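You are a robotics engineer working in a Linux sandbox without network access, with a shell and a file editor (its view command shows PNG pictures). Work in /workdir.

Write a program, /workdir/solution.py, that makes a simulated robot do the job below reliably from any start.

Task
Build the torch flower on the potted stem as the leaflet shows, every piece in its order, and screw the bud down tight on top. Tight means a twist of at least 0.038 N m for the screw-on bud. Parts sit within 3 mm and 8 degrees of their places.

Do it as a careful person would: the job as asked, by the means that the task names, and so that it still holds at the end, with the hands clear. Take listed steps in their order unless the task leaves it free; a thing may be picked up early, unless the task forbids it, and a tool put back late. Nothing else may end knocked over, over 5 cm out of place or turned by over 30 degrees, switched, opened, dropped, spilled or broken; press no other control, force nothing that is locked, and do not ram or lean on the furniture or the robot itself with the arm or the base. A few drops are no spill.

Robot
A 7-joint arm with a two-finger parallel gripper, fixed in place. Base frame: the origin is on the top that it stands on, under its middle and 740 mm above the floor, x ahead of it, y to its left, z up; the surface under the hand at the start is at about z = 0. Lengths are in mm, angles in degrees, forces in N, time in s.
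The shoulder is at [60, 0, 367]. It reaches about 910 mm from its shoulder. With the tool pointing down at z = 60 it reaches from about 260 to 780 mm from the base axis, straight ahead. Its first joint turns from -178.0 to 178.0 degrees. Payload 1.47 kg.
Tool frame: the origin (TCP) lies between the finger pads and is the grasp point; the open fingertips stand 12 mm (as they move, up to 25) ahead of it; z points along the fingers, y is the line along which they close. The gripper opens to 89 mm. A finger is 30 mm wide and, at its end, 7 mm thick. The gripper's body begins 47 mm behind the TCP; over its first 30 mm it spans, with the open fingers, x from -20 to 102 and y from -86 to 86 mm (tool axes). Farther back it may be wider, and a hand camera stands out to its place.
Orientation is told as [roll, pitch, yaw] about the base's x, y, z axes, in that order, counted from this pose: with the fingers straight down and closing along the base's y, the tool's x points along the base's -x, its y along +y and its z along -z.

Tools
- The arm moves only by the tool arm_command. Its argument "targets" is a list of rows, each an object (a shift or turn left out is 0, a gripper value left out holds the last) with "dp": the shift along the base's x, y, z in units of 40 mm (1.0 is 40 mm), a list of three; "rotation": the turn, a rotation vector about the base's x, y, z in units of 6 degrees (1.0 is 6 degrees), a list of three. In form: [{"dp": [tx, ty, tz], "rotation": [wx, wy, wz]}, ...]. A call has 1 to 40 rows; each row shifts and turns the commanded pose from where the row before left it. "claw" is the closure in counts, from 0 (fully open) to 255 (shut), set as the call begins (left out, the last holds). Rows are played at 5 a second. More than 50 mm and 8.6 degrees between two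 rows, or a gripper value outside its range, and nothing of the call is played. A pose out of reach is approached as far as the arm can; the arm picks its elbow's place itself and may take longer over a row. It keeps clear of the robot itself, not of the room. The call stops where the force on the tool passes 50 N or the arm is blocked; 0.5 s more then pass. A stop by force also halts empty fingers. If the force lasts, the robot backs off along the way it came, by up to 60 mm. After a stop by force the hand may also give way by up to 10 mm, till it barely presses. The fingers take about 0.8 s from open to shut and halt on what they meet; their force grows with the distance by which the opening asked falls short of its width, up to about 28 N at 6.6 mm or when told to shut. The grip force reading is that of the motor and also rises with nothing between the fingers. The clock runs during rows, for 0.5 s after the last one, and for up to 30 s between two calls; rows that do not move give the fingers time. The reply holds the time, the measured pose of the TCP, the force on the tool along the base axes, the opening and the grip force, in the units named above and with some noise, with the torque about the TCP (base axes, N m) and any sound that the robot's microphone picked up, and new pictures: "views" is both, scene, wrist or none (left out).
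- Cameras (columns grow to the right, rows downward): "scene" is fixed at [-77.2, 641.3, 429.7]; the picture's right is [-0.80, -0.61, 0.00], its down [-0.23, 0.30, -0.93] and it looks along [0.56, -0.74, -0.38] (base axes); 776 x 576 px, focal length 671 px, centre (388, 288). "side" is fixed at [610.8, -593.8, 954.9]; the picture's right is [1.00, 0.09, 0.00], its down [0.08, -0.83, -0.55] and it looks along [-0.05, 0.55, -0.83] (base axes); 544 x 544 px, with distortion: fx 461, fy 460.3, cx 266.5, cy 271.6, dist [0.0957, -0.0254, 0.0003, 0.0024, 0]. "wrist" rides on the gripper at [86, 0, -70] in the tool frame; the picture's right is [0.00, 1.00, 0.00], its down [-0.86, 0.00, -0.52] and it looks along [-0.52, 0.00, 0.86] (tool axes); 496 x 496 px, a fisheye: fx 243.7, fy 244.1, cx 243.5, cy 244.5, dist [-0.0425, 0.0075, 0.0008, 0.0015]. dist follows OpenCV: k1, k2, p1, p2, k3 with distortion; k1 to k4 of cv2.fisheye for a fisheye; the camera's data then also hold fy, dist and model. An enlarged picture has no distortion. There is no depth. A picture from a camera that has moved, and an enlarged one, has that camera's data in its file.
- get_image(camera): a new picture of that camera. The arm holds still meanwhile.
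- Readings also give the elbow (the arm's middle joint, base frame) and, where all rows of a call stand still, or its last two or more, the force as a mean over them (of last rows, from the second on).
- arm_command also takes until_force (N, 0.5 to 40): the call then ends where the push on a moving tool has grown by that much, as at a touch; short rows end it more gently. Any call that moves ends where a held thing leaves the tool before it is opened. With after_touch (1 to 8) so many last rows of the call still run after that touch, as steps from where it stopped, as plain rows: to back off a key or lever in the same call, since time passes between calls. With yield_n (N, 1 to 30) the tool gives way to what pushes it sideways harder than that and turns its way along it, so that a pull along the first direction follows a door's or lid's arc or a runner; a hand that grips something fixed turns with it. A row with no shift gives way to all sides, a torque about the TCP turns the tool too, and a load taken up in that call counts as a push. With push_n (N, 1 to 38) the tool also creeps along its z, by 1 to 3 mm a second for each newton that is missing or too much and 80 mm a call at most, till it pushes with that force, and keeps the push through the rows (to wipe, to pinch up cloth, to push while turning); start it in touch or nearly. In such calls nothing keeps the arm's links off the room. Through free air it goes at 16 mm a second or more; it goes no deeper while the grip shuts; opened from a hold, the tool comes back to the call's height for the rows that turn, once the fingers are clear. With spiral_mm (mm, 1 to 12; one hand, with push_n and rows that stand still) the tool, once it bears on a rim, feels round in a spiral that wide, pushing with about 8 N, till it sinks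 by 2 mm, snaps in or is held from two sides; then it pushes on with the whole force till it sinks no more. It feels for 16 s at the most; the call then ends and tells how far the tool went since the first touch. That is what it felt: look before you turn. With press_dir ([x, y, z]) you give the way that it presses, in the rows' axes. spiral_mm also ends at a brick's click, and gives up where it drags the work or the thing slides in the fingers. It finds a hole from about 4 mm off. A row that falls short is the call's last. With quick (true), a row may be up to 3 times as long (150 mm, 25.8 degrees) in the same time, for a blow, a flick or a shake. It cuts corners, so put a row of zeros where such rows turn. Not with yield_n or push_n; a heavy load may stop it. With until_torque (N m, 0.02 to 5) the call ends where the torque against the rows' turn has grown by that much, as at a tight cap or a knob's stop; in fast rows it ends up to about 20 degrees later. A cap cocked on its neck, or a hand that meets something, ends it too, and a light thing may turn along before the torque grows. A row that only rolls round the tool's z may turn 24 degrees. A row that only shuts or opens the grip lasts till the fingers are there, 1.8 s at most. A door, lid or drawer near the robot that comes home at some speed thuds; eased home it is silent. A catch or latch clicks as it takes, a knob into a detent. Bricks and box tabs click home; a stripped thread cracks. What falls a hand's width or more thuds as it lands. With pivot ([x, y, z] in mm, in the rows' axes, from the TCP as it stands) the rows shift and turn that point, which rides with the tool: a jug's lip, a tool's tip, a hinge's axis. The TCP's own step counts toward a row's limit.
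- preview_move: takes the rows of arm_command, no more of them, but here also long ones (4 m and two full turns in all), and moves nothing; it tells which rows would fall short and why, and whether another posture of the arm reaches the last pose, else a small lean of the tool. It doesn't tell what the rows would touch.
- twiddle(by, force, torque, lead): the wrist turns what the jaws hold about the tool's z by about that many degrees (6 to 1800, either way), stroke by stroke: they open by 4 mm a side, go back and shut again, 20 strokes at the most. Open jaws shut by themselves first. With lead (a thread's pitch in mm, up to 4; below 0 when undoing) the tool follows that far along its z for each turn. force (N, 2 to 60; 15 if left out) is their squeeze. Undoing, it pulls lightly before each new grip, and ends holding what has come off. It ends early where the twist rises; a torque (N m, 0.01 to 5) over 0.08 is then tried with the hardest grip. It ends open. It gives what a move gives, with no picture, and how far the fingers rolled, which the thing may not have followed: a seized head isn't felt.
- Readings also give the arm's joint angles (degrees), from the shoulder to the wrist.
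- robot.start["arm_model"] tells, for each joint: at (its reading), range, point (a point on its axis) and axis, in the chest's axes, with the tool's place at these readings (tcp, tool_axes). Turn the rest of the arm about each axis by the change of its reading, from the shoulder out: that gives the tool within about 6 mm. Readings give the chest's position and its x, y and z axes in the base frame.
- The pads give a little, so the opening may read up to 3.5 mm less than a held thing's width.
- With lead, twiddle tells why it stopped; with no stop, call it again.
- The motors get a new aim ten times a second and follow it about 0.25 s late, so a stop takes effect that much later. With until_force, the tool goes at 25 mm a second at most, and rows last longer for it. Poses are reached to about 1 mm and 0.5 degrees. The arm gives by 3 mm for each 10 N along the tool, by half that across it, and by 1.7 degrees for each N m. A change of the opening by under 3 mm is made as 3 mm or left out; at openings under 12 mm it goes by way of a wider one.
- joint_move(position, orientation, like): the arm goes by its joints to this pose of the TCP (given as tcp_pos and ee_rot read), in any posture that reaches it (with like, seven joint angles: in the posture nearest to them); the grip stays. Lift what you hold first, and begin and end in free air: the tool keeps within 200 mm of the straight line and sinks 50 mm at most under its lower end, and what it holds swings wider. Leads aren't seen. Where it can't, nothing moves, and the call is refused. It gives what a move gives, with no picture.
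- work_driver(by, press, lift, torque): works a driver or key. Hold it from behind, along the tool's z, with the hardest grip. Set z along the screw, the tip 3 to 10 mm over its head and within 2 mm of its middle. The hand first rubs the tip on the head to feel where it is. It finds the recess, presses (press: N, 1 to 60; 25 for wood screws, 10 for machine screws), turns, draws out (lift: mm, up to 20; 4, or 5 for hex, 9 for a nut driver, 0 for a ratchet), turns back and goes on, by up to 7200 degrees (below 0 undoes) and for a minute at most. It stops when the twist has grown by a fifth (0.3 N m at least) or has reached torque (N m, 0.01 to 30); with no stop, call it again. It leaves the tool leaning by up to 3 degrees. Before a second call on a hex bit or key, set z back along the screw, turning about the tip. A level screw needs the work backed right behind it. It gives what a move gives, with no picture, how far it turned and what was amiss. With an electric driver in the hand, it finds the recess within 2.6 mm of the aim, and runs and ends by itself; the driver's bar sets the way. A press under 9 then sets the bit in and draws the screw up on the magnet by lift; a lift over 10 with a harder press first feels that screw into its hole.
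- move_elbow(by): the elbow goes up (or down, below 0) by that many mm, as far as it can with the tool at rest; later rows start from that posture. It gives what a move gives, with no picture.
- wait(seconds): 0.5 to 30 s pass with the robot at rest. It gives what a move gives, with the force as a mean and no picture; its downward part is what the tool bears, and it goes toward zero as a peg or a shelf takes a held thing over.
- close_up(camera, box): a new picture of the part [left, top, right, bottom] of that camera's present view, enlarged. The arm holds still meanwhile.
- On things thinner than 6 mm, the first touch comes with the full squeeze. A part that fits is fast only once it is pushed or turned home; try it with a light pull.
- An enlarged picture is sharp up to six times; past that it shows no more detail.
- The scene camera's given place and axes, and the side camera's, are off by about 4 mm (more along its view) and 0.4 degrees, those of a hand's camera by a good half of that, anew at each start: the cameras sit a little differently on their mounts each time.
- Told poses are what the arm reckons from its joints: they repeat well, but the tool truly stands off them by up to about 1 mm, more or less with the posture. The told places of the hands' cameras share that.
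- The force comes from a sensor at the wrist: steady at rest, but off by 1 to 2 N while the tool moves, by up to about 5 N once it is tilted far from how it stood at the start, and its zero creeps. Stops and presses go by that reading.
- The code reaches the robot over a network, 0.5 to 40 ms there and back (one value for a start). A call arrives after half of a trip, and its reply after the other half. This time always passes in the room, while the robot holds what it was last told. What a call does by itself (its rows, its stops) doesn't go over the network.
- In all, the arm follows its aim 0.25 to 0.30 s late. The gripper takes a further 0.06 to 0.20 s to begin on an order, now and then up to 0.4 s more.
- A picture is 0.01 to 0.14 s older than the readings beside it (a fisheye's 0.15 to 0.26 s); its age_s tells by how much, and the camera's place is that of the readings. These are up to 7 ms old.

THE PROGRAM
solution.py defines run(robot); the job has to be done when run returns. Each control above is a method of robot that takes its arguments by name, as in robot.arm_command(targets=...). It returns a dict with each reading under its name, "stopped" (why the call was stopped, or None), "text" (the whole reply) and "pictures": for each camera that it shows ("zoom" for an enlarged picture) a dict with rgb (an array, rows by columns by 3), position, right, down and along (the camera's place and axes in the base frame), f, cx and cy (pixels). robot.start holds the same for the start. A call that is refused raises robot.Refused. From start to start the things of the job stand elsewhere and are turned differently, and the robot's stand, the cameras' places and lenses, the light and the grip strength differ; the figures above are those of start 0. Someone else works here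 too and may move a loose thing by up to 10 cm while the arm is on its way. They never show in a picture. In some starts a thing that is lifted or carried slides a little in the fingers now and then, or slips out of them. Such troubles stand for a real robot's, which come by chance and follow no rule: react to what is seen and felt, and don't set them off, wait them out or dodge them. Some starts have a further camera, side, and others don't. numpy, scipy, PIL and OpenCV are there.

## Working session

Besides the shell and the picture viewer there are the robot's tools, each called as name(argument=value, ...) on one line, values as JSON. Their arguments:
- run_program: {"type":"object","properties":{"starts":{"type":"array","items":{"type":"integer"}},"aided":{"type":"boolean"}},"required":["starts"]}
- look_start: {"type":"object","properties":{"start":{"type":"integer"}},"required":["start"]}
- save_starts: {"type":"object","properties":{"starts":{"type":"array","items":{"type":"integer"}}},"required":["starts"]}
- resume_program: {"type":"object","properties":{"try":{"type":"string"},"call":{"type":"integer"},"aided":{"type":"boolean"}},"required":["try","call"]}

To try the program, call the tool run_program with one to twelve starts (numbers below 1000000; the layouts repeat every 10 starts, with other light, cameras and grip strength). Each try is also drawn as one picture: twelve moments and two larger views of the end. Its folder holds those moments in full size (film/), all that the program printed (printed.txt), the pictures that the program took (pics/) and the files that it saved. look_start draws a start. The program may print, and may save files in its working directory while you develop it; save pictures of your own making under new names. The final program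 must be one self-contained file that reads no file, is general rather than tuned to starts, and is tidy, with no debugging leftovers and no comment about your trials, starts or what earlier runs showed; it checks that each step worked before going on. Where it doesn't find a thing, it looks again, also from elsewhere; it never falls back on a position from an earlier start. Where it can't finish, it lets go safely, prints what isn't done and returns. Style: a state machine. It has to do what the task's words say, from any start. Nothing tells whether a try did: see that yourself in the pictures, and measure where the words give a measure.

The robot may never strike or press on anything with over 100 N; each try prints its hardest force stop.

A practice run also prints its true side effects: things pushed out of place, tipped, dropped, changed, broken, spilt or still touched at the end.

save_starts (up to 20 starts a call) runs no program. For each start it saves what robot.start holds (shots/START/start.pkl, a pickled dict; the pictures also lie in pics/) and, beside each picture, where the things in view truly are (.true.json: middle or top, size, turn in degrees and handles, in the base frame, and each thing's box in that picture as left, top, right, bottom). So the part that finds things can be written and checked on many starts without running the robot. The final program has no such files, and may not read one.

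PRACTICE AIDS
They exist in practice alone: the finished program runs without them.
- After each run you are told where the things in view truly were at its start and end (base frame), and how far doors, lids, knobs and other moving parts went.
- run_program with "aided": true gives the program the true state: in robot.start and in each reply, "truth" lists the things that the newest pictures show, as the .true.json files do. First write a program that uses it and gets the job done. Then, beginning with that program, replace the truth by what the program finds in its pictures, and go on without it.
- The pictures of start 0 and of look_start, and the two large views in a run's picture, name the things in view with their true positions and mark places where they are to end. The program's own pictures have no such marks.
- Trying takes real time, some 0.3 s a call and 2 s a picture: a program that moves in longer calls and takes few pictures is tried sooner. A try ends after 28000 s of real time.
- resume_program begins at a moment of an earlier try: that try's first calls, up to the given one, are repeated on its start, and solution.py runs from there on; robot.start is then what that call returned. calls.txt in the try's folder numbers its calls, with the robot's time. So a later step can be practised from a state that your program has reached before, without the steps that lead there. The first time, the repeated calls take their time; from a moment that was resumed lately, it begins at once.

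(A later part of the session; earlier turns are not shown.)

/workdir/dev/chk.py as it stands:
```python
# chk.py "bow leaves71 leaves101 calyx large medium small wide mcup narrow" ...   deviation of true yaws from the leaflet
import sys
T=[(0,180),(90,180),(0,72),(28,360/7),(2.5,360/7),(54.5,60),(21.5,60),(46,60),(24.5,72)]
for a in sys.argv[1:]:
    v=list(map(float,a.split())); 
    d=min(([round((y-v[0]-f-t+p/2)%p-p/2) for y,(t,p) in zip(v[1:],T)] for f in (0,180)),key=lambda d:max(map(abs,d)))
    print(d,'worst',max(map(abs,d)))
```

run_program(starts=[130,131,132,133])

```text
start 130: the program ran to its end; ended at 1155 s after 810 calls; force stops 0; side effects: none; picture: runs/051_start130/film.png
truly, at the start (base frame, mm): weighted stem pot middle [515.0, -67.0, 118.0], turned -132.0 degrees; moss disc middle [239.0, 92.0, 23.0], turned -37.0 degrees; ribbon bow middle [278.0, 160.0, 24.0], turned -37.0 degrees; leaf pair middle [425.0, 272.0, 17.0], turned -98.0 degrees; stem sleeve middle [413.0, 87.0, 26.0], turned -160.0 degrees; leaf pair middle [358.0, 188.0, 27.0], turned -40.0 degrees; stem sleeve middle [266.0, 298.0, 8.0], turned 90.0 degrees; calyx middle [334.0, 300.0, 24.0], turned 139.0 degrees; large whorl middle [815.0, -237.0, 26.0], turned -46.0 degrees; medium whorl middle [722.0, -132.0, 26.0], turned -46.0 degrees; small whorl middle [726.0, -336.0, 29.0], turned -46.0 degrees; wide petal cup middle [667.0, -239.0, 35.0], turned -46.0 degrees; medium petal cup middle [576.0, -237.0, 35.0], turned -46.0 degrees; narrow petal cup middle [551.0, -329.0, 17.0], turned -73.0 degrees; screw-on bud middle [451.0, 24.0, 12.0], turned -36.0 degrees; greenery board middle [347.0, 136.0, 13.0], turned -37.0 degrees
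truly, at the end (base frame, mm): weighted stem pot middle [518.0, -67.0, 118.0], turned -140.0 degrees; moss disc middle [519.0, -68.0, 46.0], turned -19.0 degrees; ribbon bow middle [515.0, -67.0, 57.0], turned 83.0 degrees; leaf pair middle [517.0, -67.0, 71.0], turned 80.0 degrees; stem sleeve middle [517.0, -68.0, 85.0], turned 55.0 degrees; leaf pair middle [518.0, -68.0, 101.0], turned -8.0 degrees; stem sleeve middle [517.0, -68.0, 114.0], turned 4.0 degrees; calyx middle [518.0, -65.0, 128.0], turned 83.0 degrees; large whorl middle [515.0, -67.0, 142.0], turned 163.0 degrees; medium whorl middle [520.0, -68.0, 157.0], turned -16.0 degrees; small whorl middle [518.0, -67.0, 176.0], turned 20.0 degrees; wide petal cup middle [518.0, -67.0, 196.0], turned 165.0 degrees; medium petal cup middle [518.0, -68.0, 212.0], turned -50.0 degrees; narrow petal cup middle [517.0, -68.0, 227.0], turned 178.0 degrees; screw-on bud middle [518.0, -67.0, 254.0], turned 63.0 degrees; whorl board middle [706.0, -243.0, 13.0], turned -46.0 degrees
The flower is built; the bud was tightened with 0.070 N m.

start 131: the program ran to its end; ended at 1108 s after 817 calls; force stops 0; side effects: none; picture: runs/051_start131/film.png
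truly, at the start (base frame, mm): weighted stem pot middle [445.0, -64.0, 118.0], turned -27.0 degrees; moss disc middle [165.0, 133.0, 23.0], turned -45.0 degrees; ribbon bow middle [304.0, 283.0, 24.0], turned -95.0 degrees; leaf pair middle [245.0, -24.0, 11.0], turned -36.0 degrees; stem sleeve middle [382.0, 78.0, 6.0], turned -135.0 degrees; leaf pair middle [277.0, 218.0, 26.0], turned -45.0 degrees; stem sleeve middle [439.0, 195.0, 26.0], turned -95.0 degrees; calyx middle [272.0, 124.0, 24.0], turned -45.0 degrees; large whorl middle [809.0, -218.0, 26.0], turned -45.0 degrees; medium whorl middle [713.0, -115.0, 26.0], turned -45.0 degrees; small whorl middle [721.0, -318.0, 29.0], turned -45.0 degrees; wide petal cup middle [645.0, -262.0, 35.0], turned -154.0 degrees; medium petal cup middle [569.0, -223.0, 35.0], turned -45.0 degrees; narrow petal cup middle [593.0, -372.0, 17.0], turned -119.0 degrees; screw-on bud middle [467.0, 142.0, 14.0], turned -22.0 degrees
truly, at the end (base frame, mm): weighted stem pot middle [447.0, -63.0, 118.0], turned -30.0 degrees; moss disc middle [446.0, -63.0, 46.0], turned -81.0 degrees; ribbon bow middle [446.0, -66.0, 57.0], turned 167.0 degrees; leaf pair middle [447.0, -63.0, 101.0], turned 74.0 degrees; stem sleeve middle [446.0, -64.0, 114.0], turned -55.0 degrees; leaf pair middle [446.0, -63.0, 71.0], turned -13.0 degrees; stem sleeve middle [446.0, -63.0, 85.0], turned -148.0 degrees; calyx middle [445.0, -65.0, 128.0], turned -128.0 degrees; large whorl middle [449.0, -61.0, 142.0], turned 37.0 degrees; medium whorl middle [447.0, -61.0, 157.0], turned 66.0 degrees; small whorl middle [446.0, -63.0, 176.0], turned -79.0 degrees; wide petal cup middle [446.0, -63.0, 196.0], turned -173.0 degrees; medium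 petal cup middle [446.0, -63.0, 212.0], turned -89.0 degrees; narrow petal cup middle [447.0, -62.0, 227.0], turned 47.0 degrees; screw-on bud middle [447.0, -63.0, 254.0], turned -76.0 degrees; greenery board middle [278.0, 161.0, 13.0], turned -45.0 degrees
The flower is built; the bud was tightened with 0.065 N m.

start 132: the program ran to its end; ended at 1104 s after 787 calls; force stops 0; side effects: none; picture: runs/051_start132/film.png
truly, at the start (base frame, mm): weighted stem pot middle [390.0, 282.0, 118.0], turned 106.0 degrees; moss disc middle [16.0, 234.0, 23.0], turned 3.0 degrees; ribbon bow middle [2.0, 311.0, 24.0], turned 3.0 degrees; leaf pair middle [47.0, 492.0, 11.0], turned 29.0 degrees; stem sleeve middle [139.0, 348.0, 26.0], turned -101.0 degrees; leaf pair middle [29.0, 375.0, 26.0], turned 3.0 degrees; stem sleeve middle [259.0, 481.0, 8.0], turned 97.0 degrees; calyx middle [95.0, 308.0, 24.0], turned 3.0 degrees; large whorl middle [726.0, 418.0, 26.0], turned 0.0 degrees; medium whorl middle [586.0, 423.0, 26.0], turned 0.0 degrees; small whorl middle [753.0, 257.0, 29.0], turned -88.0 degrees; wide petal cup middle [595.0, 317.0, 35.0], turned 81.0 degrees; medium petal cup middle [634.0, 235.0, 35.0], turned 144.0 degrees; narrow petal cup middle [597.0, 157.0, 17.0], turned -124.0 degrees; screw-on bud middle [215.0, 365.0, 12.0], turned 45.0 degrees; greenery board middle [71.0, 337.0, 13.0], turned 3.0 degrees
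truly, at the end (base frame, mm): weighted stem pot middle [391.0, 285.0, 118.0], turned 101.0 degrees; moss disc middle [391.0, 284.0, 46.0], turned -54.0 degrees; ribbon bow middle [389.0, 284.0, 57.0], turned 95.0 degrees; leaf pair middle [391.0, 285.0, 101.0], turned 8.0 degrees; stem sleeve middle [391.0, 285.0, 114.0], turned -116.0 degrees; leaf pair middle [391.0, 284.0, 71.0], turned 94.0 degrees; stem sleeve middle [391.0, 284.0, 85.0], turned -98.0 degrees; calyx middle [390.0, 283.0, 128.0], turned -125.0 degrees; large whorl middle [392.0, 282.0, 142.0], turned -82.0 degrees; medium whorl middle [393.0, 287.0, 157.0], turned 46.0 degrees; small whorl middle [391.0, 285.0, 176.0], turned -89.0 degrees; wide petal cup middle [391.0, 285.0, 196.0], turned 116.0 degrees; medium petal cup middle [391.0, 285.0, 212.0], turned -41.0 degrees; narrow petal cup middle [390.0, 285.0, 227.0], turned 118.0 degrees; screw-on bud middle [391.0, 285.0, 254.0], turned 37.0 degrees; whorl board middle [655.0, 335.0, 13.0], turned 0.0 degrees
The flower is built; the bud was tightened with 0.120 N m.

start 133: the program ran to its end; ended at 1105 s after 813 calls; force stops 0; side effects: none; picture: runs/051_start133/film.png
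truly, at the start (base frame, mm): weighted stem pot middle [276.0, -383.0, 118.0], turned -162.0 degrees; moss disc middle [226.0, -90.0, 23.0], turned -78.0 degrees; ribbon bow middle [259.0, -240.0, 24.0], turned 154.0 degrees; leaf pair middle [452.0, 20.0, 25.0], turned 51.0 degrees; stem sleeve middle [484.0, -233.0, 8.0], turned 33.0 degrees; leaf pair middle [414.0, -122.0, 26.0], turned 50.0 degrees; stem sleeve middle [347.0, -248.0, 26.0], turned 31.0 degrees; calyx middle [311.0, -157.0, 24.0], turned -78.0 degrees; large whorl middle [418.0, -726.0, 26.0], turned -90.0 degrees; medium whorl middle [423.0, -585.0, 26.0], turned -90.0 degrees; small whorl middle [263.0, -758.0, 29.0], turned -81.0 degrees; wide petal cup middle [320.0, -576.0, 35.0], turned 56.0 degrees; medium petal cup middle [241.0, -582.0, 35.0], turned -87.0 degrees; narrow petal cup middle [129.0, -694.0, 17.0], turned -135.0 degrees; screw-on bud middle [309.0, 23.0, 12.0], turned 123.0 degrees; greenery board middle [336.0, -129.0, 13.0], turned -78.0 degrees
truly, at the end (base frame, mm): weighted stem pot middle [278.0, -384.0, 118.0], turned 172.0 degrees; moss disc middle [279.0, -384.0, 46.0], turned 116.0 degrees; ribbon bow middle [275.0, -384.0, 57.0], turned 94.0 degrees; leaf pair middle [278.0, -385.0, 71.0], turned -86.0 degrees; stem sleeve middle [278.0, -384.0, 114.0], turned -100.0 degrees; leaf pair middle [278.0, -384.0, 101.0], turned -178.0 degrees; stem sleeve middle [278.0, -384.0, 85.0], turned -147.0 degrees; calyx middle [277.0, -385.0, 128.0], turned -125.0 degrees; large whorl middle [281.0, -383.0, 142.0], turned 19.0 degrees; medium whorl middle [279.0, -387.0, 157.0], turned -57.0 degrees; small whorl middle [278.0, -384.0, 176.0], turned 149.0 degrees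; wide petal cup middle [278.0, -384.0, 196.0], turned -126.0 degrees; medium petal cup middle [278.0, -384.0, 212.0], turned -162.0 degrees; narrow petal cup middle [279.0, -383.0, 227.0], turned 45.0 degrees; screw-on bud middle [278.0, -384.0, 254.0], turned 89.0 degrees; greenery board middle [336.0, -129.0, 13.0], turned -78.0 degrees
The flower is built; the bud was tightened with 0.100 N m.
```

```bash
cd /workdir && python dev/chk.py "83 80 -8 83 163 -16 20 165 -50 178" "167 -13 74 -128 37 66 -79 -173 -89 47" "95 94 8 -125 -82 46 -89 116 -41 118" "94 -86 -178 -125 19 -57 149 -126 -162 45"; head -3 runs/051_start130/calls.txt; grep -il "left\|thud" runs/051*/calls.txt runs/051*/printed.txt; ls runs/051_start130 runs/051_start130/pics | head -20; md5sum solution.py
```

```text
[-3, -1, 0, 1, 1, 2, 0, 1, -2] worst 3
[0, -3, -7, -4, -1, 0, -2, -2, 0] worst 7
[-1, 3, -4, 1, 0, 2, 0, -2, -2] worst 4
[0, -2, -3, 0, 1, 0, -2, -2, -2] worst 3
1 1.6 s arm_command
2 2.4 s arm_command
3 6.0 s joint_move
runs/051_start130:
calls.txt
film
film.png
pics
printed.txt
solution.py

runs/051_start130/pics:
000_scene.json
000_scene.png
000_side.json
000_side.png
000_wrist.json
000_wrist.png
006_wrist.json
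006_wrist.png
007_zoom.json
007_zoom.png
008_zoom.json
8687f05a032fa00538471494e97a031a  solution.py
```

run_program(starts=[134,135,136,137])

```text
start 134: the program ran to its end; ended at 1240 s after 932 calls; force stops 0; side effects: none; picture: runs/052_start134/film.png
truly, at the start (base frame, mm): weighted stem pot middle [393.0, 348.0, 118.0], turned 89.0 degrees; moss disc middle [46.0, 238.0, 23.0], turned 0.0 degrees; ribbon bow middle [209.0, 182.0, 15.0], turned 61.0 degrees; leaf pair middle [129.0, 497.0, 11.0], turned -147.0 degrees; stem sleeve middle [256.0, 472.0, 8.0], turned 85.0 degrees; leaf pair middle [-30.0, 438.0, 11.0], turned 108.0 degrees; stem sleeve middle [210.0, 316.0, 26.0], turned -58.0 degrees; calyx middle [128.0, 308.0, 24.0], turned 0.0 degrees; large whorl middle [726.0, 418.0, 26.0], turned 0.0 degrees; medium whorl middle [536.0, 424.0, 26.0], turned 91.0 degrees; small whorl middle [735.0, 285.0, 29.0], turned 0.0 degrees; wide petal cup middle [642.0, 319.0, 35.0], turned -179.0 degrees; medium petal cup middle [582.0, 240.0, 35.0], turned 25.0 degrees; narrow petal cup middle [670.0, 166.0, 17.0], turned 175.0 degrees; screw-on bud middle [253.0, 284.0, 13.0], turned 51.0 degrees
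truly, at the end (base frame, mm): weighted stem pot middle [406.0, 350.0, 118.0], turned 16.0 degrees; moss disc middle [406.0, 349.0, 46.0], turned -130.0 degrees; ribbon bow middle [404.0, 352.0, 57.0], turned 39.0 degrees; leaf pair middle [406.0, 350.0, 71.0], turned -140.0 degrees; stem sleeve middle [406.0, 350.0, 85.0], turned -39.0 degrees; leaf pair middle [406.0, 349.0, 101.0], turned 128.0 degrees; stem sleeve middle [406.0, 350.0, 114.0], turned 86.0 degrees; calyx middle [404.0, 350.0, 128.0], turned 179.0 degrees; large whorl middle [404.0, 348.0, 142.0], turned -138.0 degrees; medium whorl middle [408.0, 351.0, 157.0], turned 42.0 degrees; small whorl middle [406.0, 350.0, 176.0], turned 35.0 degrees; wide petal cup middle [406.0, 350.0, 196.0], turned 123.0 degrees; medium petal cup middle [406.0, 350.0, 212.0], turned -35.0 degrees; narrow petal cup middle [406.0, 351.0, 227.0], turned 62.0 degrees; screw-on bud middle [406.0, 350.0, 254.0], turned 66.0 degrees; whorl board middle [655.0, 335.0, 13.0], turned 0.0 degrees
The flower is built; the bud was tightened with 0.158 N m.

start 135: the program ran to its end; ended at 1105 s after 797 calls; force stops 0; side effects: none; picture: runs/052_start135/film.png
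truly, at the start (base frame, mm): weighted stem pot middle [421.0, 270.0, 118.0], turned 21.0 degrees; moss disc middle [80.0, 236.0, 23.0], turned -4.0 degrees; ribbon bow middle [75.0, 314.0, 24.0], turned -4.0 degrees; leaf pair middle [137.0, 448.0, 26.0], turned -11.0 degrees; stem sleeve middle [-25.0, 421.0, 8.0], turned 116.0 degrees; leaf pair middle [237.0, 174.0, 12.0], turned -3.0 degrees; stem sleeve middle [275.0, 325.0, 8.0], turned 107.0 degrees; calyx middle [169.0, 368.0, 24.0], turned -32.0 degrees; large whorl middle [726.0, 418.0, 26.0], turned 0.0 degrees; medium whorl middle [586.0, 423.0, 26.0], turned 0.0 degrees; small whorl middle [735.0, 285.0, 29.0], turned 0.0 degrees; wide petal cup middle [570.0, 272.0, 35.0], turned -70.0 degrees; medium petal cup middle [583.0, 150.0, 17.0], turned -173.0 degrees; narrow petal cup middle [770.0, 204.0, 35.0], turned 67.0 degrees; screw-on bud middle [273.0, 516.0, 12.0], turned -107.0 degrees
truly, at the end (base frame, mm): weighted stem pot middle [421.0, 273.0, 118.0], turned 18.0 degrees; moss disc middle [421.0, 273.0, 46.0], turned -51.0 degrees; ribbon bow middle [422.0, 275.0, 57.0], turned -24.0 degrees; leaf pair middle [421.0, 273.0, 71.0], turned 156.0 degrees; stem sleeve middle [421.0, 272.0, 85.0], turned 95.0 degrees; leaf pair middle [422.0, 273.0, 101.0], turned -114.0 degrees; stem sleeve middle [421.0, 273.0, 114.0], turned -104.0 degrees; calyx middle [421.0, 275.0, 128.0], turned 119.0 degrees; large whorl middle [419.0, 274.0, 142.0], turned 158.0 degrees; medium whorl middle [419.0, 273.0, 157.0], turned -176.0 degrees; small whorl middle [422.0, 273.0, 176.0], turned 30.0 degrees; wide petal cup middle [422.0, 272.0, 196.0], turned 116.0 degrees; medium petal cup middle [421.0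, 273.0, 212.0], turned -160.0 degrees; narrow petal cup middle [420.0, 272.0, 227.0], turned -147.0 degrees; screw-on bud middle [421.0, 273.0, 254.0], turned 98.0 degrees; whorl board middle [655.0, 335.0, 13.0], turned 0.0 degrees
The flower is built; the bud was tightened with 0.095 N m.

start 136: the program ran to its end; ended at 1126 s after 840 calls; force stops 0; side effects: none; picture: runs/052_start136/film.png
truly, at the start (base frame, mm): weighted stem pot middle [346.0, -337.0, 118.0], turned -69.0 degrees; moss disc middle [177.0, -43.0, 23.0], turned -81.0 degrees; ribbon bow middle [196.0, -241.0, 15.0], turned -107.0 degrees; leaf pair middle [393.0, 53.0, 26.0], turned 87.0 degrees; stem sleeve middle [299.0, -129.0, 26.0], turned 13.0 degrees; leaf pair middle [338.0, -144.0, 27.0], turned 101.0 degrees; stem sleeve middle [437.0, -258.0, 8.0], turned 32.0 degrees; calyx middle [314.0, 18.0, 24.0], turned -49.0 degrees; large whorl middle [418.0, -726.0, 26.0], turned -90.0 degrees; medium whorl middle [423.0, -585.0, 26.0], turned -90.0 degrees; small whorl middle [290.0, -765.0, 29.0], turned -106.0 degrees; wide petal cup middle [310.0, -625.0, 35.0], turned -90.0 degrees; medium petal cup middle [245.0, -560.0, 35.0], turned -90.0 degrees; narrow petal cup middle [153.0, -710.0, 17.0], turned 130.0 degrees; screw-on bud middle [263.0, -250.0, 12.0], turned 46.0 degrees; greenery board middle [285.0, -86.0, 13.0], turned -81.0 degrees
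truly, at the end (base frame, mm): weighted stem pot middle [348.0, -339.0, 118.0], turned -78.0 degrees; moss disc middle [348.0, -339.0, 46.0], turned -124.0 degrees; ribbon bow middle [349.0, -341.0, 57.0], turned -172.0 degrees; leaf pair middle [348.0, -339.0, 71.0], turned 8.0 degrees; stem sleeve middle [349.0, -338.0, 114.0], turned -134.0 degrees; leaf pair middle [348.0, -339.0, 101.0], turned -82.0 degrees; stem sleeve middle [348.0, -338.0, 85.0], turned 20.0 degrees; calyx middle [350.0, -339.0, 128.0], turned -31.0 degrees; large whorl middle [346.0, -337.0, 142.0], turned 164.0 degrees; medium whorl middle [346.0, -337.0, 157.0], turned 140.0 degrees; small whorl middle [348.0, -339.0, 176.0], turned 120.0 degrees; wide petal cup middle [348.0, -338.0, 196.0], turned 148.0 degrees; medium petal cup middle [349.0, -338.0, 212.0], turned 53.0 degrees; narrow petal cup middle [349.0, -338.0, 227.0], turned 66.0 degrees; screw-on bud middle [348.0, -339.0, 254.0], turned -145.0 degrees; greenery board middle [285.0, -86.0, 13.0], turned -81.0 degrees
The flower is built; the bud was tightened with 0.075 N m.

start 137: the program ran to its end; ended at 1107 s after 762 calls; force stops 0; side effects: none; picture: runs/052_start137/film.png
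truly, at the start (base frame, mm): weighted stem pot middle [502.0, -104.0, 118.0], turned -128.0 degrees; moss disc middle [191.0, 83.0, 23.0], turned -29.0 degrees; ribbon bow middle [332.0, 288.0, 10.0], turned -29.0 degrees; leaf pair middle [309.0, 252.0, 26.0], turned -29.0 degrees; stem sleeve middle [198.0, 175.0, 26.0], turned -3.0 degrees; leaf pair middle [277.0, 195.0, 26.0], turned -29.0 degrees; stem sleeve middle [180.0, 206.0, 8.0], turned 131.0 degrees; calyx middle [339.0, -5.0, 24.0], turned 128.0 degrees; large whorl middle [804.0, -223.0, 26.0], turned -44.0 degrees; medium whorl middle [706.0, -123.0, 26.0], turned -44.0 degrees; small whorl middle [697.0, -378.0, 29.0], turned 32.0 degrees; wide petal cup middle [597.0, -166.0, 35.0], turned -40.0 degrees; medium petal cup middle [534.0, -262.0, 35.0], turned 171.0 degrees; narrow petal cup middle [593.0, -406.0, 17.0], turned -44.0 degrees; screw-on bud middle [455.0, 99.0, 12.0], turned -146.0 degrees; whorl board middle [695.0, -234.0, 13.0], turned -44.0 degrees
truly, at the end (base frame, mm): weighted stem pot middle [507.0, -104.0, 118.0], turned -149.0 degrees; moss disc middle [508.0, -104.0, 46.0], turned -100.0 degrees; ribbon bow middle [506.0, -105.0, 57.0], turned 143.0 degrees; leaf pair middle [508.0, -103.0, 71.0], turned -37.0 degrees; stem sleeve middle [508.0, -104.0, 85.0], turned 42.0 degrees; leaf pair middle [507.0, -104.0, 101.0], turned 54.0 degrees; stem sleeve middle [507.0, -104.0, 114.0], turned 98.0 degrees; calyx middle [505.0, -105.0, 128.0], turned -145.0 degrees; large whorl middle [505.0, -103.0, 142.0], turned 172.0 degrees; medium whorl middle [510.0, -105.0, 157.0], turned -9.0 degrees; small whorl middle [507.0, -104.0, 176.0], turned -103.0 degrees; wide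 petal cup middle [507.0, -104.0, 196.0], turned 103.0 degrees; medium petal cup middle [507.0, -104.0, 212.0], turned -112.0 degrees; narrow petal cup middle [508.0, -105.0, 227.0], turned -47.0 degrees; screw-on bud middle [507.0, -104.0, 254.0], turned -64.0 degrees; whorl board middle [695.0, -234.0, 13.0], turned -44.0 degrees
The flower is built; the bud was tightened with 0.133 N m.
```

```bash
cd /workdir && python dev/chk.py "39 -140 128 179 -138 42 35 123 -35 62" "-24 156 -114 119 158 -176 30 116 -160 -147" "-172 8 -82 -31 164 140 120 148 53 66" "143 -37 54 -145 172 -9 -103 103 -112 -47"; for r in 048_start115 048_start116 048_start117 048_start118 050_start119 050_start120 050_start121 050_start122; do echo $r $(grep STACK runs/$r/log.txt | grep -oE '\-?[0-9]+\.[0-9]' | tail -9); done; cat dev/yaws.py dev/drag.py | head -60
```

```text
[1, -1, -4, 1, 0, 2, 2, 0, -2] worst 4
[0, 0, -1, 0, 0, 0, -2, -2, -4] worst 4
[0, 0, -3, -1, 1, -2, -2, -1, -2] worst 3
[0, 1, 0, 1, 0, 0, -2, -1, 2] worst 2
048_start115 0.6 2.2 -0.6 0.4 -0.1 -0.2 -2.0 -0.4 0.4
048_start116 1.6 -0.6 -2.3 0.1 0.7 0.8 -0.5 -2.5 -1.6
048_start117 -0.2 -0.1 2.4 -0.8 0.1 1.5 -1.9 0.0 -1.7
048_start118 0.0 -0.4 0.7 0.3 0.1 -0.4 -0.3 -2.9 -1.4
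050_start119 1.1 -0.8 0.3 -0.3 -0.1 2.3 -1.3 -2.4 1.9
050_start120 -0.2 0.8 0.0 -0.2 0.1 -0.1 -0.3 -2.6 -0.5
050_start121 1.2 0.3 -0.3 -0.2 1.6 -0.3 -0.9 -2.3 -1.0
050_start122 -0.4 0.6 -2.6 0.3 -1.9 -0.5 -1.1 -0.4 -3.1
import pickle,glob,sys,numpy as np
d=pickle.load(open(sorted(glob.glob(f'/workdir/runs/{sys.argv[1]}*'))[-1]+'/log.pkl','rb'))
last=None
for i,v in enumerate(d['views']):
    T=[u for u in v['truth'] or [] if 'board' not in u['name'] and np.hypot(*(np.array(u['centre'][:2])-d['pot'][:2,3]))<10]
    if not T: continue
    T.sort(key=lambda u:u['centre'][2]*('pot' not in u['name']))
    s=' '.join(f"{u['name'][:4]}{u['centre'][2]:.0f}:{u['yaw']:.0f}" for u in T if 'sleeve' not in u['name'] and 'moss' not in u['name'])
    if s!=last and (len(sys.argv)<3 or v['state'] in sys.argv[2:]): print(i,v['state'][:4],s)
    last=s
import pickle,glob,sys,numpy as np
N={'adj':0,'put':0}
for r in sorted(sum([glob.glob(f'/workdir/runs/{a}*/log.pkl') for a in sys.argv[1:]],[])):
    d=pickle.load(open(r,'rb')); last=None; states=set()
    for i,v in enumerate(d['views']):
        states.add(v['state'])
        if v['state']!='inspect' or not v['truth'] or d['views'][i+1 if i+1<len(d['views']) else i]['state']=='inspect': continue
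        pot=[u for u in v['truth'] if 'pot' in u['name']]
        if not pot: continue
        T={(u['name'][:6]+str(round(u['centre'][2]/8))):u['yaw'] for u in v['truth'] if 'board' not in u['name'] and 'sleeve' not in u['name'] and np.hypot(*(np.array(u['centre'][:2])-pot[0]['centre'][:2]))<10}
        if last and 'regrip' not in states:
            D={k:round((T[k]-last[k]+180)%360-180) for k in T if k in last}
            kind='adj' if 'adjust' in states else 'put'; N[kind]+=1
            big=[k for k in D if abs(D[k])>=3]
            if len(big)>(kind=='adj'): print(r.split('/')[-2],i,kind,' '.join(f'{k[:5]}:{x}' for k,x in D.items()))
        last=T; states=set()
print(N)
```

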